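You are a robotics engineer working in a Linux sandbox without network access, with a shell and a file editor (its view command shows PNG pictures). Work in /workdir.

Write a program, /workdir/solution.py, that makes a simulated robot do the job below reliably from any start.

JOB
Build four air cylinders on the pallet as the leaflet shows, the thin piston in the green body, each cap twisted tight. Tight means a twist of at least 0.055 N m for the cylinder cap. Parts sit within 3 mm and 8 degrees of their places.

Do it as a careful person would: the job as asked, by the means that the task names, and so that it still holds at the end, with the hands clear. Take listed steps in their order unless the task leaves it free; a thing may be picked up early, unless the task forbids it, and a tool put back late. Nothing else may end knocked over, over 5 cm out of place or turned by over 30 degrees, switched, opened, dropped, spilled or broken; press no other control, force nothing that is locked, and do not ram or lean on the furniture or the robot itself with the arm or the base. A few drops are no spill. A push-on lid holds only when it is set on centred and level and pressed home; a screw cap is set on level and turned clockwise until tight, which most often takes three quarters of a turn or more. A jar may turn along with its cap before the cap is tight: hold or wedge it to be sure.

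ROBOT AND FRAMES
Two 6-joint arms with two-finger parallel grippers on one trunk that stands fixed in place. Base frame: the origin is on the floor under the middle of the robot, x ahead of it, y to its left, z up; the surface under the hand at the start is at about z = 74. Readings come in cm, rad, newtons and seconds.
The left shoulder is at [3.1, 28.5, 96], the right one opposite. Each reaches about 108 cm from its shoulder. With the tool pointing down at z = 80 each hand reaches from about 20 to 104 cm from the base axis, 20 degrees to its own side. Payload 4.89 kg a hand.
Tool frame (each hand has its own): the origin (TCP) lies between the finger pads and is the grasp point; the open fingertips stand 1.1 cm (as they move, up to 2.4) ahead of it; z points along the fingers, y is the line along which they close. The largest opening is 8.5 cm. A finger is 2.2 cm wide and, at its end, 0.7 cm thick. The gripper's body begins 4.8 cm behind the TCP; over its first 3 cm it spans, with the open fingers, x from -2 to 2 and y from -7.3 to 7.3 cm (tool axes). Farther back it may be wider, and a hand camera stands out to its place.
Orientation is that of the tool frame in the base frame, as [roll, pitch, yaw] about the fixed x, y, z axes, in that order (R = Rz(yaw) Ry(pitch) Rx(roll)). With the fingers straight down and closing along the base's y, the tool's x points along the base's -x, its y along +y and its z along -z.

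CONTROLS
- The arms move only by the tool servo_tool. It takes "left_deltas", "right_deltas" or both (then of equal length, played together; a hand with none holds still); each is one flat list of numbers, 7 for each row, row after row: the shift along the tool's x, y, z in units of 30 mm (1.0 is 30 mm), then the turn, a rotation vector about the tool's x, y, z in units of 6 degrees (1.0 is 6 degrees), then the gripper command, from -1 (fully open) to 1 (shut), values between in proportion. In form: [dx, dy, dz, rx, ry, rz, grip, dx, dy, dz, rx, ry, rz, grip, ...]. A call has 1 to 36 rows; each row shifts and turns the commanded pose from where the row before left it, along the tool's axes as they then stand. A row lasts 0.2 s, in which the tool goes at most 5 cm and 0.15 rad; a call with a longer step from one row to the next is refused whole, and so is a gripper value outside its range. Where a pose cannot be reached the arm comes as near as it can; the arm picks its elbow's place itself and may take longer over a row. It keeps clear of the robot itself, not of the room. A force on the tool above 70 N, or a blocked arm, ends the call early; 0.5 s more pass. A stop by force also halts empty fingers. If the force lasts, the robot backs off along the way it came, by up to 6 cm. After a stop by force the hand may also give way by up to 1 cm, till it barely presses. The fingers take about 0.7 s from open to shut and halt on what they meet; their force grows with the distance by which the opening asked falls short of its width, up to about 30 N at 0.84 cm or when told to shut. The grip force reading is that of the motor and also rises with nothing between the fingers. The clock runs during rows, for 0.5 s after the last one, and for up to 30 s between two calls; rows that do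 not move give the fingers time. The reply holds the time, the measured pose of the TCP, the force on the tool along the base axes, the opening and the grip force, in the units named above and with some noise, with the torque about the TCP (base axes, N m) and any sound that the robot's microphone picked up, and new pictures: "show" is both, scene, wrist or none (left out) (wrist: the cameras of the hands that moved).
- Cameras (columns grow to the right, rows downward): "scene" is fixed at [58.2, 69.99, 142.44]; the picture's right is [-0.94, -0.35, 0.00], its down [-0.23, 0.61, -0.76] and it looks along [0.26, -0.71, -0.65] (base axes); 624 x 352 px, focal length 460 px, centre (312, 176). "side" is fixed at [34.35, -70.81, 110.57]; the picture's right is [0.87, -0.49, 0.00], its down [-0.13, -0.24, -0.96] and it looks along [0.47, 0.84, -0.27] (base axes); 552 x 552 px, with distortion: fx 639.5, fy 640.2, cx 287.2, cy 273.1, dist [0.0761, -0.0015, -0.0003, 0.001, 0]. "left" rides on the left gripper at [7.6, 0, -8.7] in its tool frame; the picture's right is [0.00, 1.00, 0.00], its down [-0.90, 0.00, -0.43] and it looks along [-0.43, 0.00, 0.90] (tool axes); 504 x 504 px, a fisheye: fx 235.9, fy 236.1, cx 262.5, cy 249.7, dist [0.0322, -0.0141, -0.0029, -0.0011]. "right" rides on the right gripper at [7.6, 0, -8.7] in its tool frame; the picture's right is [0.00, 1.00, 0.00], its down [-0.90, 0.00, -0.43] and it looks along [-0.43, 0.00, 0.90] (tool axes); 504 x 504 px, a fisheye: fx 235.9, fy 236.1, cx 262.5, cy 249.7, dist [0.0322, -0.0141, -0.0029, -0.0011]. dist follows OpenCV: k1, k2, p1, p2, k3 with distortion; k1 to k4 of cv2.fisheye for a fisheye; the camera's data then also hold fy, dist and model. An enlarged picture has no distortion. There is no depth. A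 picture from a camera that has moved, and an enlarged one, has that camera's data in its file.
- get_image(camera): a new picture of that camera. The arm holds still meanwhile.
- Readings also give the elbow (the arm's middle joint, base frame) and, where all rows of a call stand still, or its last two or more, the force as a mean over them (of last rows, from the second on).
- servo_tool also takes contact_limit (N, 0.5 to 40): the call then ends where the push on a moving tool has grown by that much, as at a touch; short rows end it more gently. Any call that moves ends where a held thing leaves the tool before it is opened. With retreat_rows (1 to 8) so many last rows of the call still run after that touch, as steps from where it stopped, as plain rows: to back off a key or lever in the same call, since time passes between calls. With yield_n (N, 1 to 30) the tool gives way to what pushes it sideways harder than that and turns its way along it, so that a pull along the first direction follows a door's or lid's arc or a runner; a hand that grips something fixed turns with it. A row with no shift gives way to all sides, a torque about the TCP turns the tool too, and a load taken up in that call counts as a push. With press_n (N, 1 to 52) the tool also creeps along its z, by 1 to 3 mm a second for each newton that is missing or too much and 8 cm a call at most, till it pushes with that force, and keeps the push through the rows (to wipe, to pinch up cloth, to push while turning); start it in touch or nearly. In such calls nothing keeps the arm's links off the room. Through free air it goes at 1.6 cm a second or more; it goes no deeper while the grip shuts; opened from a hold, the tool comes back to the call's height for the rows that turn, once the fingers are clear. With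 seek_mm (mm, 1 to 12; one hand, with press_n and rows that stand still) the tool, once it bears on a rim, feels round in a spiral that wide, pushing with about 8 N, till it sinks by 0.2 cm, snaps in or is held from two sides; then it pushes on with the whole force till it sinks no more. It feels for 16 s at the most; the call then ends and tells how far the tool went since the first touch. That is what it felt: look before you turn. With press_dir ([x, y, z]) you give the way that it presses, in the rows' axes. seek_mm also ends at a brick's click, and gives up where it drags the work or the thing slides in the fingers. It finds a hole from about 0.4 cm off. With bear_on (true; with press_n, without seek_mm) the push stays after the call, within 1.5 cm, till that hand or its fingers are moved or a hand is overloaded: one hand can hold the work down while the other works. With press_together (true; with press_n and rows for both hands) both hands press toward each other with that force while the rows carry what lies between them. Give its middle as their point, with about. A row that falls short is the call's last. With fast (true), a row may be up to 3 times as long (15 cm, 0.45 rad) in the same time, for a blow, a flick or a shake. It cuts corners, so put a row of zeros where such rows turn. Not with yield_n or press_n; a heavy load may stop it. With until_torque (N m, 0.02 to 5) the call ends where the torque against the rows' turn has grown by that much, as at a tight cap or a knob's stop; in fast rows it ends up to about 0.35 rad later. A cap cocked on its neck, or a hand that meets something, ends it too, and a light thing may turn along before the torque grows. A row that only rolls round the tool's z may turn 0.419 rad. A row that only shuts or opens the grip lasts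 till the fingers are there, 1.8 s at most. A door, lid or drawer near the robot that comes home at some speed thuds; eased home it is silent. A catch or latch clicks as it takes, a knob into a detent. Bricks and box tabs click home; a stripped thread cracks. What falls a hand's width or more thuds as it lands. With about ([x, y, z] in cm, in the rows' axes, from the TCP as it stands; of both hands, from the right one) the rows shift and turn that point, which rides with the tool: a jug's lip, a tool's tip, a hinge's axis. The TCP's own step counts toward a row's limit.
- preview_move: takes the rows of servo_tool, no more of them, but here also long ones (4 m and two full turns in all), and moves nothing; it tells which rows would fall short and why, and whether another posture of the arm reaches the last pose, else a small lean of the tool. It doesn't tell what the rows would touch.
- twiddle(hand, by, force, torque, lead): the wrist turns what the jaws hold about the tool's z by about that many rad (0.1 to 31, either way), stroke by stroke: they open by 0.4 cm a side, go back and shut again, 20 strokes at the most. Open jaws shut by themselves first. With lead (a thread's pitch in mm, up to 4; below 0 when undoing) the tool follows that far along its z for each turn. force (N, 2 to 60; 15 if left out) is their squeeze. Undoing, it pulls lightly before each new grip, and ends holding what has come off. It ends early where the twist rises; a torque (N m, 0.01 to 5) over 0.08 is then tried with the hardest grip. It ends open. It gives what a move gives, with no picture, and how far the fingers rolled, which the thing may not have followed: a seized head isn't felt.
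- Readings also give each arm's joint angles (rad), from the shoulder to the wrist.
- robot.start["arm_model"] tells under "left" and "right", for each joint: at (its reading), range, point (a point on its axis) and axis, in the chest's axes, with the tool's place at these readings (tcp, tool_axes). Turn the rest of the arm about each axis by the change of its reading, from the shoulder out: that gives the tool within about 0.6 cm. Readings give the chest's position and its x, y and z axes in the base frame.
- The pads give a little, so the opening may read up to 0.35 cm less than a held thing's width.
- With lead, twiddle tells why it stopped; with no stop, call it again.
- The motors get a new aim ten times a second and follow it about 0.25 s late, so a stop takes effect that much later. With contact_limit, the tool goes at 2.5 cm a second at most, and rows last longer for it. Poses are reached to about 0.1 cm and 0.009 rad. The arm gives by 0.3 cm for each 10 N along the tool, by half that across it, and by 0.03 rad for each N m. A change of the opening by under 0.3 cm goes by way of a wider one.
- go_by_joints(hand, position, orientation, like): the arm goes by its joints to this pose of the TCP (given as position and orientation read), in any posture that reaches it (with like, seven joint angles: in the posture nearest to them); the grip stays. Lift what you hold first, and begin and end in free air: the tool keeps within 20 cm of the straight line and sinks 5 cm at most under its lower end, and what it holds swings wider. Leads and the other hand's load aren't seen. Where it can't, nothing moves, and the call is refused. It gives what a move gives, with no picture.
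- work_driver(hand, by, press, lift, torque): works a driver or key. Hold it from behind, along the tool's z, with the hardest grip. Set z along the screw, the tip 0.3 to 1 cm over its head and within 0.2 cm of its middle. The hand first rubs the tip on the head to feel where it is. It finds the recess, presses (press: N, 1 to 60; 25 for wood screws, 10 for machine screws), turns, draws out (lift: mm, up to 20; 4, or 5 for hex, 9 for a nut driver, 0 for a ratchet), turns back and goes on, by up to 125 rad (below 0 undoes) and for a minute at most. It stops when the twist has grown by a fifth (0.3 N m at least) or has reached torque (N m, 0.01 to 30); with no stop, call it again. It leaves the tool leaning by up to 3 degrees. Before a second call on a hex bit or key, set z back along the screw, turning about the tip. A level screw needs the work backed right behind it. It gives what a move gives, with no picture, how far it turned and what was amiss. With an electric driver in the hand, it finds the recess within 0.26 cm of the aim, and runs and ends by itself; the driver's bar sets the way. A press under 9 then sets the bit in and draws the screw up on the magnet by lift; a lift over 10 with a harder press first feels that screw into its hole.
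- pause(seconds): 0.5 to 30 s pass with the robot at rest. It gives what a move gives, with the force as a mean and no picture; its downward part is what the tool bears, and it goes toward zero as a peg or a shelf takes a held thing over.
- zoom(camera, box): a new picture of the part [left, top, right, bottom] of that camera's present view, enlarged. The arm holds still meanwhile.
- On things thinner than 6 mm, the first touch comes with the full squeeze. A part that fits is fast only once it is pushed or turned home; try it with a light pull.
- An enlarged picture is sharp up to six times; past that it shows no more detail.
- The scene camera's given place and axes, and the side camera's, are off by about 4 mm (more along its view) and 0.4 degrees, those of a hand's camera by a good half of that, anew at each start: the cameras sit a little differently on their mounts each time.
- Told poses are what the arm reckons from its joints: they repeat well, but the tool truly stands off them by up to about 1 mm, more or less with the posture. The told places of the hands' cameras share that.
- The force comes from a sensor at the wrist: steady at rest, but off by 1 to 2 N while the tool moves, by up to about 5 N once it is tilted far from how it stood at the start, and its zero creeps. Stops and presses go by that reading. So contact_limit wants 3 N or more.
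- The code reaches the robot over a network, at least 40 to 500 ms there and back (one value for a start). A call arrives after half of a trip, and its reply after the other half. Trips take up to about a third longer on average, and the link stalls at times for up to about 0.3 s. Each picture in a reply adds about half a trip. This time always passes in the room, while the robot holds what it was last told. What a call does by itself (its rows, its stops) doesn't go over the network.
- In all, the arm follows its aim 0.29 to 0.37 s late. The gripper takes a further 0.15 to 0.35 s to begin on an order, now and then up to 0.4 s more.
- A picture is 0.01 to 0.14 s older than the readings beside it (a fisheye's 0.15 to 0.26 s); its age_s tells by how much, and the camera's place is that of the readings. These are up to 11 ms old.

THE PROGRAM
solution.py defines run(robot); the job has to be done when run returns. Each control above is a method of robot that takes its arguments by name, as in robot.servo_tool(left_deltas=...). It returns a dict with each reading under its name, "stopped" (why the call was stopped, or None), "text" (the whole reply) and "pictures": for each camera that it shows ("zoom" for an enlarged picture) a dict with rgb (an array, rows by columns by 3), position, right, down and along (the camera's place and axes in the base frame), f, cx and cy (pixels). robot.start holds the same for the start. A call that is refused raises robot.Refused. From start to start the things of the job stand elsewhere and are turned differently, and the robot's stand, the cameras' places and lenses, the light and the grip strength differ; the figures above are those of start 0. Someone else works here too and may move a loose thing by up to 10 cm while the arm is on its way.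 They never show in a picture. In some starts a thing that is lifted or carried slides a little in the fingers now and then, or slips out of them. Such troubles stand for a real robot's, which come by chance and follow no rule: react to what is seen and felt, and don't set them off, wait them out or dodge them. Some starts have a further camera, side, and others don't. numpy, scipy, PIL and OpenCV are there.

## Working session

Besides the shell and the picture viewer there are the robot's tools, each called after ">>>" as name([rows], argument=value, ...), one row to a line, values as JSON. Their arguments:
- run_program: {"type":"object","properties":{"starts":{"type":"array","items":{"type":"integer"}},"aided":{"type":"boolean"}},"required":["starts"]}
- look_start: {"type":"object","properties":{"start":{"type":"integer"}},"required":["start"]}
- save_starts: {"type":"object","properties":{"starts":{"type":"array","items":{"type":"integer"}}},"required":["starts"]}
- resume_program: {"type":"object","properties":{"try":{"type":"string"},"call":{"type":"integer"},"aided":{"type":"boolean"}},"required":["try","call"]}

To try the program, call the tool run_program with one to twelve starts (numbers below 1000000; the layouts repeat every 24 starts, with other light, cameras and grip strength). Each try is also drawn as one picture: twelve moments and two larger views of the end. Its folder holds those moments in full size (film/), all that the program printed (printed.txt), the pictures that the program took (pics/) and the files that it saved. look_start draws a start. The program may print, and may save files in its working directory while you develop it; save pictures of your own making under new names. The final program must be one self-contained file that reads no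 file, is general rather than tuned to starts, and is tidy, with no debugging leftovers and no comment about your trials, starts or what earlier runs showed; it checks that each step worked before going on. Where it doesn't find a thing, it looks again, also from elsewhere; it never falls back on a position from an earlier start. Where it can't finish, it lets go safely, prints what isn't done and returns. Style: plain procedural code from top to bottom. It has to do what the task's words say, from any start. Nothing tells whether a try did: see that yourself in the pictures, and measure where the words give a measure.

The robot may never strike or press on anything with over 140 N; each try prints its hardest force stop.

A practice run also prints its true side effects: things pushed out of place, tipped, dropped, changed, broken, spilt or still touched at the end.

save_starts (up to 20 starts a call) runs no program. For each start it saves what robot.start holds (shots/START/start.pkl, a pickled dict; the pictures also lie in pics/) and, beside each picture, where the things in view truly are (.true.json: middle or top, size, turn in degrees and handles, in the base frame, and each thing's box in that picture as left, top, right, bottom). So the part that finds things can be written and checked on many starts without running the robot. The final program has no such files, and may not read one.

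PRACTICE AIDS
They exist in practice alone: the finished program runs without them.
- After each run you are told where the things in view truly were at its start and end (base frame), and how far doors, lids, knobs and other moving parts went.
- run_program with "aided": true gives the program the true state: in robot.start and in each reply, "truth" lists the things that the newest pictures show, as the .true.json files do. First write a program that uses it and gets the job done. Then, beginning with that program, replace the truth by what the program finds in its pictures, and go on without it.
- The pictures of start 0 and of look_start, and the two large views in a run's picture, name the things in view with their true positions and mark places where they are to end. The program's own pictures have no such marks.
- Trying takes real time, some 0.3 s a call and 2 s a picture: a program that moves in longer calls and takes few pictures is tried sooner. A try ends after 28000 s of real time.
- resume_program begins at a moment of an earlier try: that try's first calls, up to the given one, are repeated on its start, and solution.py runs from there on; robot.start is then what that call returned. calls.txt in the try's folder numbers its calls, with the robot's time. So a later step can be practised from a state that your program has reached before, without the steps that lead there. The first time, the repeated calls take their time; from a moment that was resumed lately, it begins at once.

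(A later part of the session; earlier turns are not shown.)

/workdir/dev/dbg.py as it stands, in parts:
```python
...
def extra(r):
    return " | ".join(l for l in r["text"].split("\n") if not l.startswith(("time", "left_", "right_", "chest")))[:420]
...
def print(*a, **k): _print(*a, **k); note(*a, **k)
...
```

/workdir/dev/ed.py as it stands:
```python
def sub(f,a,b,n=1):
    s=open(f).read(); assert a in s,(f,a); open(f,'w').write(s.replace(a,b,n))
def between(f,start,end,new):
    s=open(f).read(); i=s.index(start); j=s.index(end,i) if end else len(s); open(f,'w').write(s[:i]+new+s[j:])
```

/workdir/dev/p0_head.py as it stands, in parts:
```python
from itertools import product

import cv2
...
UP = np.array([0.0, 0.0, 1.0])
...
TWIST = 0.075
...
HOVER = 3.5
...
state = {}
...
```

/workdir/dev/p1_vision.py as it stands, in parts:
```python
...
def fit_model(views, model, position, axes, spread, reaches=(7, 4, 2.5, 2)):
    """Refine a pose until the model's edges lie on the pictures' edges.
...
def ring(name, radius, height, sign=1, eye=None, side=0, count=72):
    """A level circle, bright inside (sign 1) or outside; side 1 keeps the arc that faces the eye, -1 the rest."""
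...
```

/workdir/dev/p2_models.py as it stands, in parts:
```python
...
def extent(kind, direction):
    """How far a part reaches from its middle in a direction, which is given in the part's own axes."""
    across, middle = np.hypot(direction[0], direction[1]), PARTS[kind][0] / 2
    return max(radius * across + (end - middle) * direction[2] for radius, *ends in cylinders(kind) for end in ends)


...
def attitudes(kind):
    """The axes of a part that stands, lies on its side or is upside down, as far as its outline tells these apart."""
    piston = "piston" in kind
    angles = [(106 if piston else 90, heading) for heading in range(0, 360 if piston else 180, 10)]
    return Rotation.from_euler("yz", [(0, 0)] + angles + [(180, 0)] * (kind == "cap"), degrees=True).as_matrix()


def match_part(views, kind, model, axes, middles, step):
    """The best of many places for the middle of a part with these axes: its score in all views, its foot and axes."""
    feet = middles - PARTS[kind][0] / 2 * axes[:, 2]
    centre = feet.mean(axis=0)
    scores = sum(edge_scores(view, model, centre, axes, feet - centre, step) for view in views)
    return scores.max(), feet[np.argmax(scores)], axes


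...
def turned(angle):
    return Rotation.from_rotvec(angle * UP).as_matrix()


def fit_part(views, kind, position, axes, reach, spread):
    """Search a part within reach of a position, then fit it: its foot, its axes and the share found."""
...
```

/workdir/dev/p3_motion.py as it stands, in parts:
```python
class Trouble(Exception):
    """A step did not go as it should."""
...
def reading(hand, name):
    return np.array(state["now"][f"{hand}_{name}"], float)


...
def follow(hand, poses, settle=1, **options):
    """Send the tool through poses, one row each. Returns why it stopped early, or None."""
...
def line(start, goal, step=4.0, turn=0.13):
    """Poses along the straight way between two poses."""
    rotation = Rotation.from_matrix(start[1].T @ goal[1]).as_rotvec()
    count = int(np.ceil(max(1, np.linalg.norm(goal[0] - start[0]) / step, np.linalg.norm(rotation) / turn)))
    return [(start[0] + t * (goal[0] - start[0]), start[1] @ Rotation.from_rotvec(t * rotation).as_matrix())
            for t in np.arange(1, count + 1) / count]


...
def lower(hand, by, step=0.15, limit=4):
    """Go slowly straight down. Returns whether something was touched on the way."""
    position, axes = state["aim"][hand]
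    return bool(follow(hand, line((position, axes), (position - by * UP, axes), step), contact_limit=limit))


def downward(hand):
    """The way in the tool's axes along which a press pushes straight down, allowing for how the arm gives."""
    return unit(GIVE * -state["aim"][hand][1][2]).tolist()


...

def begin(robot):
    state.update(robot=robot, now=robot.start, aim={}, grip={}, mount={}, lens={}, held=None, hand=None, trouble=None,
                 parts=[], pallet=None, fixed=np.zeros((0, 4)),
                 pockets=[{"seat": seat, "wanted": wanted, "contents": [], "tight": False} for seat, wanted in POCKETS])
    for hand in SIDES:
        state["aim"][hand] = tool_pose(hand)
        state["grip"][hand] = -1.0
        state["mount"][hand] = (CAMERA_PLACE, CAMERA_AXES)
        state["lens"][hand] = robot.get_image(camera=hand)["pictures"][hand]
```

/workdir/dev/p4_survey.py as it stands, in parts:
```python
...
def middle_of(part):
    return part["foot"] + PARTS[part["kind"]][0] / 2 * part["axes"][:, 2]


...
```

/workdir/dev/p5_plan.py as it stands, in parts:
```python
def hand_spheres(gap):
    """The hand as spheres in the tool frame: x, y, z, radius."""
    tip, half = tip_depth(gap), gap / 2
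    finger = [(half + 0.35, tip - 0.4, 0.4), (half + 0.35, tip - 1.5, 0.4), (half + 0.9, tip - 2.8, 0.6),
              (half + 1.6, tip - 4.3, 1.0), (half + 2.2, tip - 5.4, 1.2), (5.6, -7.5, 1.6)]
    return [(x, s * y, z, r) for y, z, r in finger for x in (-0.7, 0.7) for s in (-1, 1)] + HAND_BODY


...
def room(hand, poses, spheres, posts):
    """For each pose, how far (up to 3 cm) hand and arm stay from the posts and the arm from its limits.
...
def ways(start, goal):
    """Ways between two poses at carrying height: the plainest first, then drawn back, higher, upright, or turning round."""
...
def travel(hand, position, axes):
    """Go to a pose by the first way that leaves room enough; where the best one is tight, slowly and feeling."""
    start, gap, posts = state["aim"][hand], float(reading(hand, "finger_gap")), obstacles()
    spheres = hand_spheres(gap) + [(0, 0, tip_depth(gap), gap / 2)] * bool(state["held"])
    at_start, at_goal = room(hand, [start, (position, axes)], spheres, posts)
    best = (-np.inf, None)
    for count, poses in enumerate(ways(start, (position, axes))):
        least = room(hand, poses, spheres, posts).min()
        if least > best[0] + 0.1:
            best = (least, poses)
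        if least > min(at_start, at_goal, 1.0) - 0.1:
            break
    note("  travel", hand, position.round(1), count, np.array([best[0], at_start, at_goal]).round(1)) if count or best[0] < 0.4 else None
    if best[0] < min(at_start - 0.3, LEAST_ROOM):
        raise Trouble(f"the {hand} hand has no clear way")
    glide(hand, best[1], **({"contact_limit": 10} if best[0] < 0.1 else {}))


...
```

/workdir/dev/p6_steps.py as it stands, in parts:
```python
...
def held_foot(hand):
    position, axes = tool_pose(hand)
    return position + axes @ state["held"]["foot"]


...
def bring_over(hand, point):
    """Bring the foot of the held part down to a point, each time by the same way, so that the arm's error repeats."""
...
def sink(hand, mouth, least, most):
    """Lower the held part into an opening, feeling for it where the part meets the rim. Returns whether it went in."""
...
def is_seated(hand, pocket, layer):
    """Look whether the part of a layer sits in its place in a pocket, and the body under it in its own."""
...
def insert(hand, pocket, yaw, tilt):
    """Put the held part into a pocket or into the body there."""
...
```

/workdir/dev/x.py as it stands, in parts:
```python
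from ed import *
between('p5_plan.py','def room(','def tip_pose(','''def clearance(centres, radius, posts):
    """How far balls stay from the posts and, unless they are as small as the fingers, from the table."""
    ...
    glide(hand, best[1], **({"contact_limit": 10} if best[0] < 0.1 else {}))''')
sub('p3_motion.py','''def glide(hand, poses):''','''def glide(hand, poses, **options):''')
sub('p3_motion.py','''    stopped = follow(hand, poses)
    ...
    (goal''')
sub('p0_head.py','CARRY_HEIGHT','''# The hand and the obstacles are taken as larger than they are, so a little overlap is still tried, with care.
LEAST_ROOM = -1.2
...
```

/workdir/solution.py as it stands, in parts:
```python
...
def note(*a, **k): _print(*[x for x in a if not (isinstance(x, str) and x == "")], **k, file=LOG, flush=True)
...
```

```bash
cd /workdir; cat dev/p6_steps.py
```

```text
def overview(ys):
    """Pictures of the table from above, two from each of these places along it."""
    views = []
    for y in ys:
        hand = "left" if y > 0 else "right"
        use(hand)
        set_gap(hand, 8.5)
        axes = tool_axes(0, 5)
        travel(hand, np.array([76, y, 114]) - axes @ CAMERA_PLACE, axes)
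        views += [look(hand, np.array([x, y, TABLE]), 15) for x in (70, 93)]
    note("overview", ys, [save(v, "tile") and 0 for v in views][0])
    return views


def locate_pallet(views):
    """Find the pallet and so its pockets; its label tells at first which way round it stands. Returns whether found."""
    plan = plan_view(views, PALLET_TOP)
    position, axes, share = find_pallet(plan)
    note("pallet", position, "%.2f" % share)
    if share < 0.45:
        return False
    if not state["pallet"]:
        label = [*LABEL[:2], 0] + grid(0.1, 0.5, 2.3, 0)
        contrasts = [contrast_at(plan, position + label @ (axes @ turned(a)).T) for a in (0, np.pi)]
        if max(contrasts) < 2 * min(contrasts):
            return False
        axes = axes @ turned(np.pi * np.argmax(contrasts))
    state["pallet"] = (position, axes)
    for pocket in state["pockets"]:
        pocket["place"] = position + axes @ [*pocket["seat"], 0]
    return True


def missing(kind):
    """How many parts of a kind are still needed beyond those whose places are known."""
    needed = sum(p["wanted"][len(p["contents"]):].count(kind) for p in state["pockets"])
    return needed - sum(p["kind"] == kind for p in state["parts"])


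def examine(kind, place):
    """Look from two sides for a part that lies near a place in any way, and add it to the known ones."""
    views = []
    for y in (-7, 7):
        stands = (place + [-back, y, 6] for back in (0, 4, 8, 12))
        stand = next((point for point in stands if plan_hover(point, 2.3)[0] > 0.5), None)
        if stand is None:
            return None
        views.append(look(hover(stand, 2.3), place + UP, 6.5))
    rests = np.vstack([[*place[:2], z] + grid(0.25, 2.5, 2.5, 0) for z in RESTS])
    foot, axes, share = fit_fallen(views, kind, rests)
    part = {"kind": kind, "foot": foot, "axes": axes}
    taken = [middle_of(p) for p in state["parts"] if p["kind"] == kind]
    taken += [p["place"] for p in state["pockets"] if axes[2, 2] > 0.998]
    note("EXAMINE", kind, place.round(1), middle_of(part).round(2), axes[:, 2].round(2), "%.2f" % share, [save({**v, "kind": kind, "place": place}, "stray") and 0 for v in views][0])
    if share < (0.42 if kind == "spring" else 0.55) or any(np.linalg.norm((middle_of(part) - t)[:2]) < 0.5 for t in taken):
        return None
    state["parts"].append(part)
    return part


def survey(near=None):
    """Find the pallet, the parts still needed and the obstacles; look again from elsewhere for what is missing.

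    near: where something went wrong. Every part that has moved since the last survey is then looked at closely.
    """
    views, known, located = [], state["parts"], False
    for ys in ((38, 14, -10, -32), (-42, -21, 6, 26, 46)):
        views += overview(ys)
        if not locate_pallet(views):
            continue
        state["leaflets"], state["parts"], located = find_leaflets(views), [], True
        for kind in filter(missing, PARTS):
            same = [p for p in known if p["kind"] == kind and p["axes"][2, 2] > 0.99]
            found = [p for p in find_parts(views, kind) if near is None or parts_at(p["foot"], same, 0)]
            state["parts"] += found[:missing(kind)]
        state["fixed"] = np.vstack([state["leaflets"], find_others(views)])
        note("parts", " ".join("%s(%.0f,%.0f)" % (p["kind"][:4], *p["foot"][:2]) for p in state["parts"]))
        for kind in filter(missing, PARTS):
            for place in likely_places(views, kind, state["pallet"][0] if near is None else near)[:missing(kind) + 4]:
                if examine(kind, place) and not missing(kind):
                    break
            state["fixed"] = np.vstack([state["leaflets"], find_others(views)])
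        if not any(map(missing, PARTS)):
            break
    if not located:
        raise Trouble("the pallet was not found")


def forget(part):
    state["parts"] = [p for p in state["parts"] if p is not part]


def grasp(hand, part, width, tolerance):
    """Shut the fingers on a part and lift it."""
    position, axes = tool_pose(hand)
    gap = set_gap(hand, max(width - 1.0, 0))
    note("  gap", gap, width, reading(hand, "gripper_force"))
    if abs(gap - width) > tolerance:
        raise Trouble(f"the fingers missed the {part['kind']}")
    state["held"] = {"kind": part["kind"], "gap": gap, "foot": axes.T @ (part["foot"] - position) * [1, 0, 1],
                     "axes": axes.T @ part["axes"]}
    move(hand, position + HOVER * UP, step=1.2)


def pick(hand, part, yaw, tilt):
    """Take a part that stands upright."""
    kind, foot, ground = part["kind"], part["foot"], min(RESTS, key=lambda z: abs(z - part["foot"][2]))
    height, radius, _ = PARTS[kind]
    width = GRIPS[family(kind)][0]
    lift = grip_height(kind) * UP
    set_gap(hand, 2 * radius + 1.2)
    travel(hand, *tip_pose(foot + lift + HOVER * UP, yaw, tilt, width))
    forget(part)
    for reach, above in ((1.0, height - lift[2] + 1.0), (0.2, 0.0)):
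        view = look(hand, foot + 0.7 * height * UP, radius + reach + 0.9)
        foot, _, share = fit_part([view], kind, foot, np.eye(3), reach, (1, 1, 0.1, 1e-4, 1e-4))
        note("  see", kind, foot, "%.2f" % share, save(view, "pick") and "")
        foot[2] = ground
        if share < LEAST_SHARE[family(kind)]:
            raise Trouble(f"the {kind} is not where it was")
        aim, goal = state["aim"][hand], tip_pose(foot + lift + above * UP, yaw, tilt, width)
        if follow(hand, line(aim, goal, 0.5 if above else 0.3), contact_limit=4):
            note("  touch", tool_pose(hand)[0] - goal[0], reading(hand, "ft_force"))
            if np.linalg.norm(tool_pose(hand)[0] - goal[0]) > 0.2:
                raise Trouble(f"the hand touched something on its way to the {kind}")
    grasp(hand, {"kind": kind, "foot": foot, "axes": np.eye(3)}, width, 0.25)


def held_foot(hand):
    position, axes = tool_pose(hand)
    return position + axes @ state["held"]["foot"]


def see_held(hand, view):
    """Measure how the part sits in the fingers, and hide it in the picture."""
    held = state["held"]
    height, radius, _ = PARTS[held["kind"]]
    position, axes = tool_pose(hand)
    foot, upright, share = fit_part([view], held["kind"], held_foot(hand), axes @ held["axes"], 0.2,
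                                    (0.15, 0.1, 0.15, 0.03, 0.03))
    note("  held", foot - held_foot(hand), np.degrees(upright[:2, 2]).round(1), "%.2f" % share, "gap", view["gap"], end="")
    if share < LEAST_SHARE[family(held["kind"])] or upright[2, 2] < np.cos(0.055):
        raise Trouble(f"the {held['kind']} does not sit right in the fingers")
    held.update(foot=axes.T @ (foot - position), axes=axes.T @ upright)
    top = 0.45 if "piston" in held["kind"] else height
    outline = foot + np.vstack([ring("", radius + 0.06, z)[1] for z in (-0.03, top)]) @ upright.T
    cv2.fillConvexPoly(view["hidden"], cv2.convexHull(np.rint(project(view, outline)).astype(np.int32)), 255)


def see_mouth(view, pocket, reach):
    """Measure the middle of the opening that takes a pocket's next part."""
    mouth, spread = mouth_of(pocket), (1, 1, 0.05, 1e-4, 1e-4)
    if pocket["contents"]:
        height = PARTS[pocket["wanted"][0]][0] * UP
        place, _, share = fit_part([view], pocket["wanted"][0], mouth - height, np.eye(3), reach, spread)
        place = place + height
    else:
        place, _ = best_shift(view, pocket_model, mouth, np.eye(3), grid(0.04, reach, reach, 0), 0.04)
        place, _, share = fit_model([view], pocket_model, place, np.eye(3), [*spread, 1e-4])
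    note("  mouth", place - mouth, "%.2f" % share)
    if share < 0.5:
        raise Trouble("the pocket is not where it was")
    pocket["place"] = np.array([*place[:2], PALLET_TOP])
    return place


def bring_over(hand, point):
    """Bring the foot of the held part down to a point, each time by the same way, so that the arm's error repeats."""
    goal, axes = state["aim"][hand][0] + point - held_foot(hand), state["aim"][hand][1]
    way = np.array([[-0.3, -0.3, 0.5]] * 2 + [[0, 0, 0.5]] * 2 + [[0, 0, 0.25], [0, 0, 0]])
    for gain in (1.0, 0.6, 0.6):
        if follow(hand, line(state["aim"][hand], (goal + 0.5 * UP, axes), 0.8) + [(goal + w, axes) for w in way], settle=0):
            raise Trouble("the hand was stopped over the pocket")
        miss = held_foot(hand) - point
        note("  miss", miss, end="")
        if np.linalg.norm(miss[:2]) < 0.03:
            break
        goal = goal - gain * miss


def let_go(hand):
    set_gap(hand, float(reading(hand, "finger_gap")) + 1.0)
    state["held"] = None
    rise(hand, HOVER)


def sink(hand, mouth, least, most):
    """Lower the held part into an opening, feeling for it where the part meets the rim. Returns whether it went in."""
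    bring_over(hand, mouth + 0.15 * UP)
    lower(hand, most + 0.15)
    note("\n  sunk", held_foot(hand) - mouth, reading(hand, "ft_force"))
    if mouth[2] - held_foot(hand)[2] < least:
        stopped = follow(hand, [state["aim"][hand]], settle=3, press_n=7, seek_mm=3, press_dir=downward(hand))
        note("  sought", held_foot(hand) - mouth, reading(hand, "ft_force"), stopped, extra(state["now"]))
    return mouth[2] - held_foot(hand)[2] > least


def is_seated(hand, pocket, layer):
    """Look whether the part of a layer sits in its place in a pocket, and the body under it in its own."""
    body, kind = pocket["wanted"][0], pocket["wanted"][layer]
    view = look(hand, pocket["place"] + (PARTS[body][0] - POCKET_DEPTH) * UP, 3.2)
    note("", save(view, "done") and "", end="")
    foot = pocket["place"] + ((PARTS[body][0] - CAP_SKIRT) * (kind == "cap") - POCKET_DEPTH) * UP
    place, axes, share = fit_part([view], kind if kind == "cap" else body, foot, np.eye(3), 0.6, (1, 1, 0.5, 0.05, 0.05))
    note("  seated", place - foot, np.degrees(axes[:2, 2]).round(1), "%.2f" % share)
    if share < 0.45 or axes[2, 2] < np.cos(0.05) or not -0.15 < place[2] - foot[2] < 0.22:
        return False
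    pocket["place"] = np.array([*place[:2], PALLET_TOP])
    if kind in (body, "cap"):
        return True
    foot = place + (BORE_FLOOR + PISTON_HEAD * (kind == "spring")) * UP
    spins = np.arange(16) * np.pi / 8 if kind == "spring" else [0]
    score = max(best_shift(view, top_model(kind), foot, turned(a), grid(0.04, 0.3, 0.3, 0), 0.04)[1] for a in spins)
    note("  top %.2f" % score)
    return score > 0.38


def insert(hand, pocket, yaw, tilt):
    """Put the held part into a pocket or into the body there."""
    kind = state["held"]["kind"]
    least, most = {"body": (POCKET_DEPTH - 0.2, POCKET_DEPTH + 0.3), "cap": (CAP_SKIRT - 0.2, CAP_SKIRT + 0.3)}.get(
        family(kind), (0.4, grip_height(kind) + 0.2))
    axes = tool_axes(yaw, tilt)
    travel(hand, mouth_of(pocket) + HOVER * UP - axes @ state["held"]["foot"], axes)
    for attempt in range(4):
        view = look(hand, (mouth_of(pocket) + held_foot(hand)) / 2 + 0.5 * UP, 3.2 if attempt else 4.2)
        note("", save(view, "ins") and "", end="")
        see_held(hand, view)
        mouth = see_mouth(view, pocket, 0.25 if attempt else 0.9)
        if attempt and sink(hand, mouth, least, most):
            break
        move(hand, state["aim"][hand][0] + mouth + (2.2 if kind == "cap" else 0.8) * UP - held_foot(hand), step=1.0)
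    else:
        raise Trouble(f"the {kind} would not go in")
    if kind == "cap":
        bear(hand, mouth_of(pocket), 6)
        bear(hand, mouth_of(pocket), 6, 25)
    elif family(kind) != "body":
        rise(hand, 0.1)
    let_go(hand)
    if not is_seated(hand, pocket, len(pocket["contents"])):
        raise Trouble(f"the {kind} is not seen in its place")
    pocket["contents"].append(kind)


def set_down(hand, spot, yaw, tilt):
    """Lower the held part until it touches the table, and let it go. Returns where its foot then was."""
    axes = tool_axes(yaw, tilt)
    travel(hand, spot + 7 * UP - axes @ state["held"]["foot"], axes)
    if not lower(hand, 4.5, 0.4):
        lower(hand, 3.5)
    foot = held_foot(hand)
    note("  set down", foot, reading(hand, "finger_gap"))
    let_go(hand)
    return np.array([*foot[:2], TABLE])


def stand_up(part):
    """Turn a fallen part over in the fingers and set it on the table. Returns it as it then lies."""
    kind = part["kind"]
    least, hand, (position, axes), width, setting = plan_righting(part)
    note("RIGHT", kind, middle_of(part).round(1), "room %.1f" % least, hand, yaw_and_tilt(axes).round(0), "width %.2f" % width, setting, "t", state["now"]["time"])
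    if least < LEAST_ROOM:
        raise Trouble(f"the fallen {kind} cannot be reached")
    use(hand)
    set_gap(hand, width + 1.2)
    travel(hand, position + HOVER * UP, axes)
    forget(part)
    lower(hand, HOVER, 0.25)
    if tool_pose(hand)[0][2] > position[2] + 0.7:
        raise Trouble(f"the hand touched something on its way to the {kind}")
    grasp(hand, part, width, 0.4)
    part = examine(kind, set_down(hand, *setting))
    if part is None:
        raise Trouble(f"the {kind} is not where it was set down")
    return part


def load_on(hand, point):
    """The force on the tool (N), and last the torque on it about the upright through a point (N m)."""
    force, lever = reading(hand, "ft_force"), (tool_pose(hand)[0] - point) / 100
    return np.append(force, (reading(hand, "ft_torque") + np.cross(lever, force))[2])


def bear(hand, middle, force, degrees=0, ease=0):
    """Press straight down, shifted by ease, and turn clockwise about the upright through middle."""
    aim, axes = state["aim"][hand]
    turns = [turned(-a) for a in np.linspace(0, np.radians(degrees), max(int(degrees / 2.5), 4) + 1)[1:]]
    poses = [(middle + turn @ (aim + ease - middle), turn @ axes) for turn in turns]
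    stopped = follow(hand, poses, settle=0, press_n=force, press_dir=downward(hand))
    note("  bear", force, degrees, tool_pose(hand)[0].round(2), load_on(hand, middle), stopped or "")


def tighten(pocket):
    """Turn a cap home with the fingertips on its top: their push keeps the body from turning along."""
    hand = hover(mouth_of(pocket) + CAP_RISE * UP, 2.3, -60)
    if not is_seated(hand, pocket, 3):
        raise Trouble("the cap is not seen in its place")
    top, axes = mouth_of(pocket) + CAP_RISE * UP, state["aim"][hand][1]
    move(hand, top + 0.7 * UP - axes @ [1.1 * (axes[2, 0] < -0.05), 0, tip_depth(2.3)], step=1.5)
    zero = np.mean([load_on(hand, top) for _ in range(3) if call("pause", seconds=0.5)], axis=0)
    start = tool_pose(hand)[0]
    if not lower(hand, 1.2):
        raise Trouble("the fingertips found no cap")
    note("  zero", zero, "touch", tool_pose(hand)[0] - start + 0.7 * UP)
    twists = []
    for force, degrees in ((18, 0), (33, 0), (46, 0), (46, 25)) + ((46, 8.75),) * 4:
        bear(hand, top, force, degrees, GIVE[0] * (load_on(hand, top) - zero)[:3] * [1, 1, 0])
        twists.append((load_on(hand, top) - zero)[3])
    rise(hand, HOVER)
    note("  twists", np.array(twists))
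    if np.median(twists[3:]) < TWIST:
        raise Trouble("the cap did not come tight")
    if not is_seated(hand, pocket, 3):
        raise Trouble("the cap is not seen in its place")


def add_part(pocket, layer):
    """Fetch a part and put it in, by way of the table where it has fallen over or no one hand serves both places."""
    kind = pocket["wanted"][layer]
    if missing(kind) and is_seated(hover(mouth_of(pocket), 8.5), pocket, layer):
        return pocket["contents"].append(kind)
    part = max((p for p in state["parts"] if p["kind"] == kind), key=lambda p: p["foot"][1], default=None)
    if part is None:
        raise Trouble(f"no {kind} was found")
    for _ in range(5):
        if part["axes"][2, 2] < 0.99:
            part = stand_up(part)
            continue
        plan, spot = plan_carry(kind, part["foot"], mouth_of(pocket), 22.5), None
        if plan[0] < 0.8:
            detour = plan_carry(kind, part["foot"], free_spot(), 40)
            if min(detour[0], plan_carry(kind, free_spot(), mouth_of(pocket), 22.5)[0]) > plan[0] + 0.3:
                plan, spot = detour, free_spot()
        least, hand, tilt, yaw, end_yaw = plan
        note("ADD", kind, part["foot"][:2].round(1), "->", mouth_of(pocket)[:2].round(1), "room %.1f" % least, hand, "tilt", tilt, "yaws", yaw, end_yaw, "via", spot, "t", state["now"]["time"])
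        if least < LEAST_ROOM:
            raise Trouble(f"the {kind} cannot be reached")
        use(hand)
        pick(hand, part, yaw, tilt)
        if spot is None:
            return insert(hand, pocket, end_yaw, tilt)
        part = {"kind": kind, "foot": set_down(hand, spot, end_yaw, tilt), "axes": np.eye(3)}
        state["parts"].append(part)
    raise Trouble(f"the {kind} cannot be brought to its pocket")


def recover():
    """After a failed step: go up, and set what the hand still holds on the table."""
    hand, held = state["hand"], state["held"]
    if not held or abs(reading(hand, "finger_gap") - held["gap"]) > 0.3:
        state["held"] = None
        set_gap(hand, max(float(reading(hand, "finger_gap")), 5.2))
    rise(hand, max(0, CARRY_HEIGHT - 2 - tool_pose(hand)[0][2]))
    if state["held"]:
        spot, tilt = free_spot(), yaw_and_tilt(state["aim"][hand][1])[1]
        set_down(hand, spot, best_yaw(hand, spot + UP, tilt, 5.2)[1], tilt)


def persist(step, *arguments):
    """Do a step; after trouble look at the whole table anew and try it again. Returns whether it was done."""
    for _ in range(6):
        try:
            if state["trouble"] is not None:
                recover()
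                survey(state["trouble"])
                state["trouble"] = None
            step(*arguments)
            return True
        except (Trouble, state["robot"].Refused) as trouble:
            print(f"Trouble: {trouble}.")
            note("", snap("trouble"), "t", state["now"]["time"], tool_pose(state["hand"])[0])
            state["trouble"] = tool_pose(state["hand"])[0] if state["trouble"] is None else state["trouble"]
    return False
```

```bash
cd /workdir; ls runs | tail -20; grep -h "twists" runs/029*/log.txt runs/030*/log.txt; cat ev.sh pr.sh
```

```text
023_start49
023_start51
024_start50
024_start52
025_start49
025_start53
026_start49
027_start49
028_start73
028_start77
029_start29
029_start30
029_start34
029_start35
030_start74
030_start75
030_start76
030_start79
030_start80
030_start81
  twists [ 0.011 -0.001 -0.001  0.138  0.12   0.171  0.131  0.15 ]
  twists [-0.033 -0.023 -0.025  0.137  0.106  0.117  0.116  0.096]
  twists [0.02  0.022 0.022 0.131 0.14  0.14  0.128 0.13 ]
  twists [0.019 0.008 0.009 0.161 0.1   0.12  0.099 0.159]
  twists [-0.005 -0.016  0.007  0.167  0.139  0.137  0.137  0.137]
  twists [-0.011 -0.001 -0.     0.212  0.121  0.111  0.1    0.121]
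  twists [-0.004  0.015  0.004  0.137  0.106 -0.023  0.107  0.088]
  twists [0.032 0.011 0.016 0.024 0.015 0.167 0.117 0.167]
  twists [-0.003 -0.004 -0.004  0.105  0.057  0.137  0.116  0.077]
  twists [-0.055 -0.033 -0.005  0.132  0.112  0.055  0.053  0.018]
  twists [ 0.008  0.007 -0.003  0.108  0.088  0.102  0.068  0.135]
  twists [-0.03  -0.     0.012  0.132  0.185  0.104  0.105  0.108]
  twists [-0.003 -0.009 -0.027  0.165  0.144  0.157  0.094  0.124]
  twists [-0.01  -0.003 -0.005  0.139  0.14   0.089  0.149  0.11 ]
  twists [-0.009 -0.013  0.001  0.187  0.133  0.129  0.136  0.128]
  twists [-0.021 -0.002 -0.009  0.129  0.134  0.068  0.061  0.117]
  twists [0.017 0.016 0.042 0.173 0.234 0.196 0.081 0.127]
  twists [0.003 0.013 0.023 0.183 0.103 0.174 0.104 0.093]
  twists [-0.007 -0.008 -0.009  0.155  0.094  0.053  0.083  0.083]
  twists [-0.013  0.006  0.025  0.127  0.147  0.108  0.117  0.087]
  twists [-0.007  0.002 -0.01   0.094  0.064  0.133  0.094  0.104]
  twists [ 0.009 -0.001  0.007  0.1    0.16   0.122  0.11   0.13 ]
  twists [-0.017 -0.017 -0.008  0.133  0.152  0.103  0.114  0.103]
  twists [ 0.006  0.005 -0.005  0.117  0.129  0.087  0.107  0.127]
  twists [ 0.007 -0.003  0.022  0.183  0.183  0.157  0.171  0.14 ]
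  twists [ 0.002  0.001 -0.002  0.082  0.093  0.103  0.123  0.153]
  twists [ 0.006 -0.007 -0.005  0.157  0.157  0.117  0.117  0.057]
  twists [ 0.    -0.012 -0.023  0.206  0.167  0.127  0.128  0.139]
  twists [ 0.007 -0.005 -0.027  0.125  0.117  0.147  0.129  0.14 ]
  twists [-0.048 -0.037 -0.016  0.002  0.121  0.121  0.045  0.073]
  twists [ 0.005 -0.015 -0.015  0.206  0.107  0.036  0.137  0.116]
  twists [-0.005 -0.03   0.008  0.145  0.121  0.097  0.105  0.115]
  twists [0.008 0.028 0.035 0.145 0.109 0.085 0.089 0.102]
  twists [0.029 0.035 0.046 0.144 0.2   0.181 0.131 0.157]
  twists [-0.019 -0.009 -0.005  0.124  0.105  0.142  0.063  0.081]
  twists [-0.017 -0.018 -0.03   0.153  0.114  0.11   0.093  0.096]
  twists [0.008 0.008 0.007 0.101 0.101 0.091 0.101 0.1  ]
  twists [ 0.007  0.004 -0.004  0.096  0.075  0.085  0.075  0.085]
  twists [-0.016 -0.037 -0.026  0.107  0.087  0.115  0.094  0.065]
  twists [0.009 0.007 0.009 0.138 0.12  0.128 0.109 0.15 ]
  twists [-0.007 -0.014 -0.005  0.145  0.118  0.1    0.077  0.094]
  twists [-0.014 -0.024 -0.016  0.103  0.096  0.124  0.106  0.096]
#!/bin/bash
# events of runs
for d in $(ls -d /workdir/runs/$1*); do echo "== $d"; sed -e 's/; the commanded pose now.*//' $d/log.txt | grep -E "Trouble|glide failed|^pallet|travel|pushed|  touch|^\[.*None|twists" | cut -c1-${2:-150}; grep -E "sunk" $d/log.txt | awk '{gsub(/[\[\]]/," "); printf "%s ", $4}'; echo; done
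#!/bin/bash
f=$(ls -d /workdir/runs/${1:-*}* | tail -1); echo $f
sed -e 's/left joints allow a turn[^]]*\]//; s/right joints allow a turn[^]]*\]//; s/the commanded pose now.*//; s/the force on the tool changed by as much as was asked/touch/g' $(ls $f/log.txt $f/printed.txt 2>/dev/null | head -1) | cut -c1-${2:-240}
```

```bash
cd /workdir; grep -n -B12 -A8 "sought" runs/030_start80/log.txt | cut -c1-230 | head -120
```

```text
118-  miss [-0.01   0.007 -0.027]
119-  sunk [-0.02  -0.003 -0.917] [-1.  -0.7  3.4]
120-#68   seated [-0.014 -0.012  0.013] [0.2 0.1] 0.76
121-  top 0.60
122-ADD cap [69.3 -8.4] -> [80.2  3.8] room 1.5 right tilt 0.0 yaws 0 10 via None t 428.3
123-#69   see cap [69.304 -8.326 74.017] 0.81
124-#70   see cap [69.31  -8.328 74.024] 0.79
125-  gap 3.97 4.0 30.0
126-#71   held [ 0.027 -0.     0.013] [-0.2  0. ] 0.77 gap 3.97  mouth [-0.002 -0.02   0.001] 0.86
127-#72   held [-0.006  0.005  0.014] [-0.2  0. ] 0.69 gap 3.97  mouth [-0.019  0.029 -0.002] 0.76
128-  miss [ 0.039 -0.014 -0.07 ]  miss [-0.011 -0.014  0.02 ]
129-  sunk [-0.021  0.036 -0.03 ] [-0.9 -0.3  1.8]
130:  sought [ 0.146  0.169 -0.38 ] [-5.5  0.   7.8] None right joints allow a turn about the tool's z of: [2.793, -3.142] | the right tool went since the first touch: [0.16, 0.18, -0.04]
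131-  bear 6 0 [80.24  3.91 81.93] [-3.5   -0.5    5.6    0.013]
132-  bear 6 25 [80.25  3.9  81.93] [-3.9    2.3    6.1    0.046]
133-#73   seated [0.068 0.138 0.029] [ 0.3 -0.1] 0.79
134-hover [80.2  3.9 80.1] 1.5 30 right 0
135-#74   seated [ 0.058 -0.041  0.052] [0.1 0. ] 0.78
136-  zero [-0.667 -0.4    0.833  0.02 ] touch [-0.02  0.02  0.13]
137-  bear 18 0 [80.32  3.93 82.47] [-4.5   -1.    17.     0.001]
138-  bear 33 0 [80.32  3.93 82.44] [-5.6   -1.9   33.1    0.011]
--
143-  bear 46 8.75 [80.25  4.   82.42] [-2.3   -1.6   46.     0.083]
144-  bear 46 8.75 [80.22  3.98 82.42] [-0.9   -0.9   46.     0.101]
145-  twists [-0.019 -0.009 -0.005  0.124  0.105  0.142  0.063  0.081]
146-#75   seated [-0.045  0.046  0.047] [ 0.3 -0.1] 0.77
147-ADD cap [ 81.9 -15.9] -> [86.8  3.8] room 1.5 right tilt 10.0 yaws 55 15 via None t 507.7
148-#76   see cap [ 81.923 -15.799  74.015] 0.81
149-#77   see cap [ 81.931 -15.822  74.005] 0.81
150-  gap 3.99 4.0 31.1
151-#78   held [0.042 0.006 0.009] [-0.1  0.2] 0.78 gap 3.99  mouth [-0.033  0.012 -0.005] 0.94
152-#79   held [ 0.009  0.005 -0.005] [-0.2  0.1] 0.73 gap 3.99  mouth [ 0.011  0.021 -0.001] 0.81
153-  miss [ 0.001  0.013 -0.006]
154-  sunk [ 0.021  0.013 -0.076] [-0.7 -0.1 -0.1]
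155:  sought [ 0.236 -0.148 -0.364] [-3.   4.5  6.9] None right joints allow a turn about the tool's z of: [2.793, -3.142] | the right tool went since the first touch: [0.17, -0.19, -0.03]
156-  bear 6 0 [86.77  3.57 82.21] [-2.7    4.1    6.1    0.004]
157-  bear 6 25 [86.72  3.54 82.19] [-0.9    2.8    5.1    0.046]
158-#80   seated [ 0.144 -0.292  0.048] [ 0.1 -0. ] 0.79
159-hover [86.9  3.5 80.4] 1.5 50 right 10
160-#81   seated [-0.006  0.007  0.055] [0.1 0.1] 0.81
161-  zero [-0.267 -0.5   -0.067  0.016] touch [0.05 0.02 0.16]
162-  bear 18 0 [87.37  4.02 82.88] [-2.7   -1.1   17.7   -0.001]
163-  bear 33 0 [87.39  4.06 82.86] [-5.9   -2.9   31.8   -0.001]
--
168-  bear 46 8.75 [87.59  3.55 82.81] [-2.6  -0.2  46.7   0.11]
169-  bear 46 8.75 [87.54  3.43 82.82] [-0.9    0.5   45.7    0.112]
170-  twists [-0.017 -0.018 -0.03   0.153  0.114  0.11   0.093  0.096]
171-#82   seated [0.019 0.021 0.039] [ 0.1 -0. ] 0.78
172-ADD cap [ 71.7 -16.4] -> [80.2 -7.7] room 1.5 right tilt 0.0 yaws 0 10 via None t 586.4
173-#83   see cap [ 71.766 -16.358  74.027] 0.81
174-#84   see cap [ 71.779 -16.347  74.041] 0.80
175-  gap 3.97 4.0 28.5
176-#85   held [0.008 0.001 0.009] [-0.2  0.1] 0.77 gap 3.97  mouth [-0.238  0.153  0.003] 0.93
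177-#86   held [ 0.003  0.003 -0.007] [-0.3 -0. ] 0.77 gap 3.97  mouth [-0.046  0.002  0.002] 0.91
178-  miss [ 0.033 -0.065 -0.011]  miss [-0.017 -0.015 -0.021]
179-  sunk [-0.007 -0.015 -0.061] [-0.5 -0.6  0.1]
180:  sought [ 0.116  0.144 -0.341] [-5.6 -0.8  7.1] None right joints allow a turn about the tool's z of: [2.967, -3.142] | the right tool went since the first touch: [0.12, 0.16, -0.02]
181-  bear 6 0 [80.06 -7.42 82.15] [-4.8   -2.     5.5    0.003]
182-  bear 6 25 [80.1  -7.42 82.16] [-3.7    0.4    6.7    0.065]
183-#87   seated [0.106 0.143 0.063] [0.3 0. ] 0.76
184-hover [80.  -7.4 80.4] 1.5 30 right 0
185-#88   seated [-0.01  -0.034  0.062] [0.1 0.1] 0.75
186-  zero [-0.333 -0.333  0.3    0.01 ] touch [-0.02  0.    0.06]
187-  bear 18 0 [80.03 -7.46 82.73] [-4.9   -2.1   18.9    0.018]
188-  bear 33 0 [80.   -7.47 82.7 ] [-5.9   -2.2   33.2    0.018]
```

```bash
cd /workdir; for d in runs/029* runs/030*; do echo == $d; grep -E "^ADD|sunk|sought" $d/log.txt | grep -B2 "sought" | sed -e 's/\(left\|right\) joints allow a turn[^]]*\]//' | cut -c1-170; done; echo; for d in runs/029* runs/030*; do grep -E "^ADD|sunk" $d/log.txt | grep -A1 "ADD cap" | grep sunk | awk '{gsub(/[\[\]]/," "); printf "%s(%s) ", $4, $7}'; echo; done
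```

```text
== runs/029_start29
== runs/029_start30
== runs/029_start34
ADD spring [80.1 18.8] -> [94.8 14.7] room 1.5 left tilt 10.0 yaws 0 0 via None t 497.5
  sunk [ 0.038  0.01  -0.056] [0.8 0.7 0.9]
  sought [ 0.108  0.01  -0.806] [0.8 0.8 0.8] stopped in row 4 (left hand): it sank and bears again, or is held from two sides; the commanded pose is now the measured one
== runs/029_start35
== runs/030_start74
== runs/030_start75
== runs/030_start76
== runs/030_start79
ADD cap [92.2 -4.9] -> [85.1 13.7] room 1.5 right tilt 17.5 yaws 65 45 via None t 686.4
  sunk [ 0.014  0.025 -0.01 ] [0.5 0.4 2.4]
  sought [ 0.098 -0.01  -0.388] [-0.3  5.2  5.9] None  | the right tool went since the first touch: [0.06, -0.05, -0.08]
== runs/030_start80
ADD cap [69.3 -8.4] -> [80.2  3.8] room 1.5 right tilt 0.0 yaws 0 10 via None t 428.3
  sunk [-0.021  0.036 -0.03 ] [-0.9 -0.3  1.8]
  sought [ 0.146  0.169 -0.38 ] [-5.5  0.   7.8] None  | the right tool went since the first touch: [0.16, 0.18, -0.04]
ADD cap [ 81.9 -15.9] -> [86.8  3.8] room 1.5 right tilt 10.0 yaws 55 15 via None t 507.7
  sunk [ 0.021  0.013 -0.076] [-0.7 -0.1 -0.1]
  sought [ 0.236 -0.148 -0.364] [-3.   4.5  6.9] None  | the right tool went since the first touch: [0.17, -0.19, -0.03]
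ADD cap [ 71.7 -16.4] -> [80.2 -7.7] room 1.5 right tilt 0.0 yaws 0 10 via None t 586.4
  sunk [-0.007 -0.015 -0.061] [-0.5 -0.6  0.1]
  sought [ 0.116  0.144 -0.341] [-5.6 -0.8  7.1] None  | the right tool went since the first touch: [0.12, 0.16, -0.02]
== runs/030_start81

-0.315(1.5) -0.356(2.4) -0.301(2.) -0.329(1.4) 
-0.342(1.4) -0.338(1.4) -0.315(1.4) -0.316(1.6) 
-0.292(0.8) -0.311(0.9) -0.285(1.5) -0.285(2.2) 
-0.335(0.6) -0.296(0.2) -0.331(2.) -0.31(1.9) 
-0.298(0.3) -0.327(0.5) -0.286(0.2) -0.273(1.8) 
-0.349(0.8) -0.296(0.4) -0.279(0.9) -0.292(1.6) 
-0.307(1.) -0.283(0.6) -0.335(0.6) -0.363(1.7) 
-0.01(2.4) -0.3(1.2) -0.252(1.6) -0.262(0.5) 
-0.03(1.8) -0.076(-0.1) -0.061(0.1) -0.291(1.6) 
-0.327(1.7) -0.333(1.) -0.326(1.4) -0.332(0.9) 
```

```bash
cd /workdir; cp -r dev dev_bak2; cat dev/ed.py; cat > dev/final.py <<'EOF'
"""Builds the delivered solution.py from dev/p*.py without the note( lines."""
import glob, re, sys
text = "\n\n\n".join(open(f).read().strip("\n") for f in sorted(glob.glob("/workdir/dev/p[0-9]_*.py"))) + "\n"
text = "\n".join(l for l in text.split("\n") if not l.strip().startswith("note("))
open(sys.argv[1] if len(sys.argv) > 1 else "/workdir/solution.py", "w").write(text)
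EOF
python3 dev/final.py /tmp/fin.py; awk 'length>120 {print FILENAME": "FNR": "length": "$0}' /tmp/fin.py; python3 -m pyflakes /tmp/fin.py 2>&1 | head; python3 -m pycodestyle --max-line-length=120 /tmp/fin.py 2>&1 | head; wc /tmp/fin.py
```

```text
def sub(f,a,b,n=1):
    s=open(f).read(); assert a in s,(f,a); open(f,'w').write(s.replace(a,b,n))
def between(f,start,end,new):
    s=open(f).read(); i=s.index(start); j=s.index(end,i) if end else len(s); open(f,'w').write(s[:i]+new+s[j:])
/tmp/fin.py: 314: 122:             arcs = [ring(colour, radius - 0.01, z - 0.03 * s, 1, eye, -1 if s * (eye[2] - z) > 0 else 1, int(45 * radius))
/tmp/fin.py: 362: 121:     tries = [match_part(views, kind, model, axes, rests + extent(kind, -axes[2]) * UP, 0.25) for axes in attitudes(kind)]
/tmp/fin.py: 629: 125:                 rated.append((contrast - 0.015 * np.linalg.norm((place - near)[:2]) - 0.6 * (filled or bool(others)), place))
/tmp/fin.py: 659: 121:     return fit_model([plan], pallet_model, position, axes @ turned(angle), [1, 1, 1e-4, 1e-5, 1e-5, 0.1], (6, 4, 2.5, 2))
/tmp/fin.py: 850: 121:             first = room(hand, [(position + up * UP, axes) for up in (0, HOVER)], hand_spheres(width + 1.2), posts).min()
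/tmp/fin.py: 853: 128:                 merit = 2 * (min(first, 0.4) + min(second, 0.8) + min(cover, 0.42)) - lean - 0.004 * (abs(tilt) + abs(end_tilt))
/tmp/fin.py: 865: 124:     """Ways between two poses at carrying height: the plainest first, then drawn back, higher, upright, or turning round."""
/tmp/fin.py: 965: 123:     if share < (0.42 if kind == "spring" else 0.55) or any(np.linalg.norm((middle_of(part) - t)[:2]) < 0.5 for t in taken):
/tmp/fin.py: 1076: 124:         if follow(hand, line(state["aim"][hand], (goal + 0.5 * UP, axes), 0.8) + [(goal + w, axes) for w in way], settle=0):
/tmp/fin.py: 1104: 121:     place, axes, share = fit_part([view], kind if kind == "cap" else body, foot, np.eye(3), 0.6, (1, 1, 0.5, 0.05, 0.05))
python3.13: No module named pyflakes
python3.13: No module named pycodestyle
 1300  8491 63366 /tmp/fin.py
```

```bash
cd /workdir/dev; cat > /tmp/e.py <<'EOF'
import sys; sys.path.insert(0, "/workdir/dev")
from ed import *
sub("p0_head.py", "from itertools import product\n", '''"""Build four air cylinders on the pallet: bodies, pistons, springs, then caps, each cap twisted tight.

The hand cameras are calibrated on the fingers and then survey the table. Each part is found by its colour, measured
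by fitting a model of its edges, and measured again in the fingers, together with the opening that is to take it.
After any trouble the table is surveyed anew and the step is repeated. Lengths are in cm, in the base frame.
"""
from itertools import product
''')
sub("p2_models.py", '''            arcs = [ring(colour, radius - 0.01, z - 0.03 * s, 1, eye, -1 if s * (eye[2] - z) > 0 else 1, int(45 * radius))
                    for z, s in ((low, -1), (high, 1))]
''', '''            arcs = [ring(colour, radius - 0.01, z - 0.03 * s, 1, eye, np.sign(s * (z - eye[2])), int(45 * radius))
                    for z, s in ((low, -1), (high, 1))]
''')
sub("p2_models.py", '''    tries = [match_part(views, kind, model, axes, rests + extent(kind, -axes[2]) * UP, 0.25) for axes in attitudes(kind)]
''', '''    tries = [match_part(views, kind, model, axes, rests + extent(kind, -axes[2]) * UP, 0.25)
             for axes in attitudes(kind)]
''')
sub("p4_survey.py", '''                rated.append((contrast - 0.015 * np.linalg.norm((place - near)[:2]) - 0.6 * (filled or bool(others)), place))
''', '''                doubt = 0.015 * np.linalg.norm((place - near)[:2]) + 0.6 * (filled or bool(others))
                rated.append((contrast - doubt, place))
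''')
sub("p4_survey.py", '''    return fit_model([plan], pallet_model, position, axes @ turned(angle), [1, 1, 1e-4, 1e-5, 1e-5, 0.1], (6, 4, 2.5, 2))
''', '''    spread = (1, 1, 1e-4, 1e-5, 1e-5, 0.1)
    return fit_model([plan], pallet_model, position, axes @ turned(angle), spread, (6, 4, 2.5, 2))
''')
sub("p5_plan.py", '''            first = room(hand, [(position + up * UP, axes) for up in (0, HOVER)], hand_spheres(width + 1.2), posts).min()
''', '''            poses = [(position + up * UP, axes) for up in (0, HOVER)]
            first = room(hand, poses, hand_spheres(width + 1.2), posts).min()
''')
sub("p5_plan.py", '''                merit = 2 * (min(first, 0.4) + min(second, 0.8) + min(cover, 0.42)) - lean - 0.004 * (abs(tilt) + abs(end_tilt))
''', '''                safety = min(first, 0.4) + min(second, 0.8) + min(cover, 0.42)
                merit = 2 * safety - lean - 0.004 * (abs(tilt) + abs(end_tilt))
''')
sub("p5_plan.py", '''"""Ways between two poses at carrying height: the plainest first, then drawn back, higher, upright, or turning round."""''',
 '''"""Ways between two poses at carrying height: the plainest first, then drawn back, upright or turning round."""''')
sub("p6_steps.py", '''    if share < (0.42 if kind == "spring" else 0.55) or any(np.linalg.norm((middle_of(part) - t)[:2]) < 0.5 for t in taken):
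        return None
''', '''    known = any(np.linalg.norm((middle_of(part) - point)[:2]) < 0.5 for point in taken)
    if known or share < (0.42 if kind == "spring" else 0.55):
        return None
''')
sub("p6_steps.py", '''        if follow(hand, line(state["aim"][hand], (goal + 0.5 * UP, axes), 0.8) + [(goal + w, axes) for w in way], settle=0):
''', '''        poses = line(state["aim"][hand], (goal + 0.5 * UP, axes), 0.8) + [(goal + shift, axes) for shift in way]
        if follow(hand, poses, settle=0):
''')
sub("p6_steps.py", '''    place, axes, share = fit_part([view], kind if kind == "cap" else body, foot, np.eye(3), 0.6, (1, 1, 0.5, 0.05, 0.05))
''', '''    outermost = kind if kind == "cap" else body
    place, axes, share = fit_part([view], outermost, foot, np.eye(3), 0.6, (1, 1, 0.5, 0.05, 0.05))
''')
between("p6_steps.py", "def sink(", "def is_seated(", '''def sink(hand, mouth, least, most):
    """Lower the held part into an opening; if it meets the rim, push, then feel round. Returns whether it went in."""
    bring_over(hand, mouth + 0.15 * UP)
    lower(hand, most + 0.15)
    note("\\n  sunk", held_foot(hand) - mouth, reading(hand, "ft_force"))
    for push in ({"press_n": 4}, {"press_n": 7, "seek_mm": 3}):
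        if mouth[2] - held_foot(hand)[2] < least:
            follow(hand, [state["aim"][hand]], settle=3, press_dir=downward(hand), **push)
            note("  sought", push, held_foot(hand) - mouth, reading(hand, "ft_force"), extra(state["now"]))
    return mouth[2] - held_foot(hand)[2] > least


''')
sub("p6_steps.py", '''    if share < 0.5:
        raise Trouble("the pocket is not where it was")''', '''    if share < 0.4:
        raise Trouble("the pocket is not where it was")''')
sub("p6_steps.py", '''    if np.median(twists[3:]) < TWIST:
''', '''    if np.sum(np.array(twists[3:]) - twists[2] > TWIST) < 2:
''')
sub("p5_plan.py", '''    for count, poses in enumerate(ways(start, (position, axes))):''', '''    for poses in ways(start, (position, axes)):''')
sub("p5_plan.py", '''position.round(1), count, np.array([best[0], at_start, at_goal]).round(1)) if count or best[0] < 0.4 else None''', '''position.round(1), np.array([best[0], at_start, at_goal]).round(1)) if best[0] < 0.4 else None''')
sub("p3_motion.py", "\n\n\ndef begin(robot):", "\n\n\ndef begin(robot):")
EOF
python3 /tmp/e.py && cd .. && python3 dev/final.py /tmp/fin.py; awk 'length>120 {print FILENAME": "FNR": "length": "$0}' /tmp/fin.py; python3 - <<'EOF'
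import ast, re
src=open('/tmp/fin.py').read(); t=ast.parse(src)
names=[n.name for n in t.body if isinstance(n,(ast.FunctionDef,ast.ClassDef))]+[x.id for n in t.body if isinstance(n,ast.Assign) for tg in n.targets for x in ast.walk(tg) if isinstance(x,ast.Name)]
for n in names:
    if len(re.findall(r'\b'+n+r'\b',src))<2: print("unused",n)
for f in ast.walk(t):
    if isinstance(f,ast.FunctionDef):
        st={x.id for x in ast.walk(f) if isinstance(x,ast.Name) and isinstance(x.ctx,ast.Store)}|{a.arg for a in f.args.args}
        ld={x.id for x in ast.walk(f) if isinstance(x,ast.Name) and isinstance(x.ctx,ast.Load)}
        if st-ld-{'_'}: print(f.name, st-ld-{'_'})
        sh=(st&set(names))
        if sh: print("shadow",f.name,sh)
EOF
```

```text
unused run
finger_model {'eye'}
body_edges {'eye'}
spring_edges {'kind'}
cap_edges {'eye', 'kind'}
pocket_model {'eye', 'view'}
pallet_model {'eye', 'view'}
shadow find_leaflets {'rise'}
hover {'least'}
bear {'stopped'}
tighten {'start'}
model {'view'}
```

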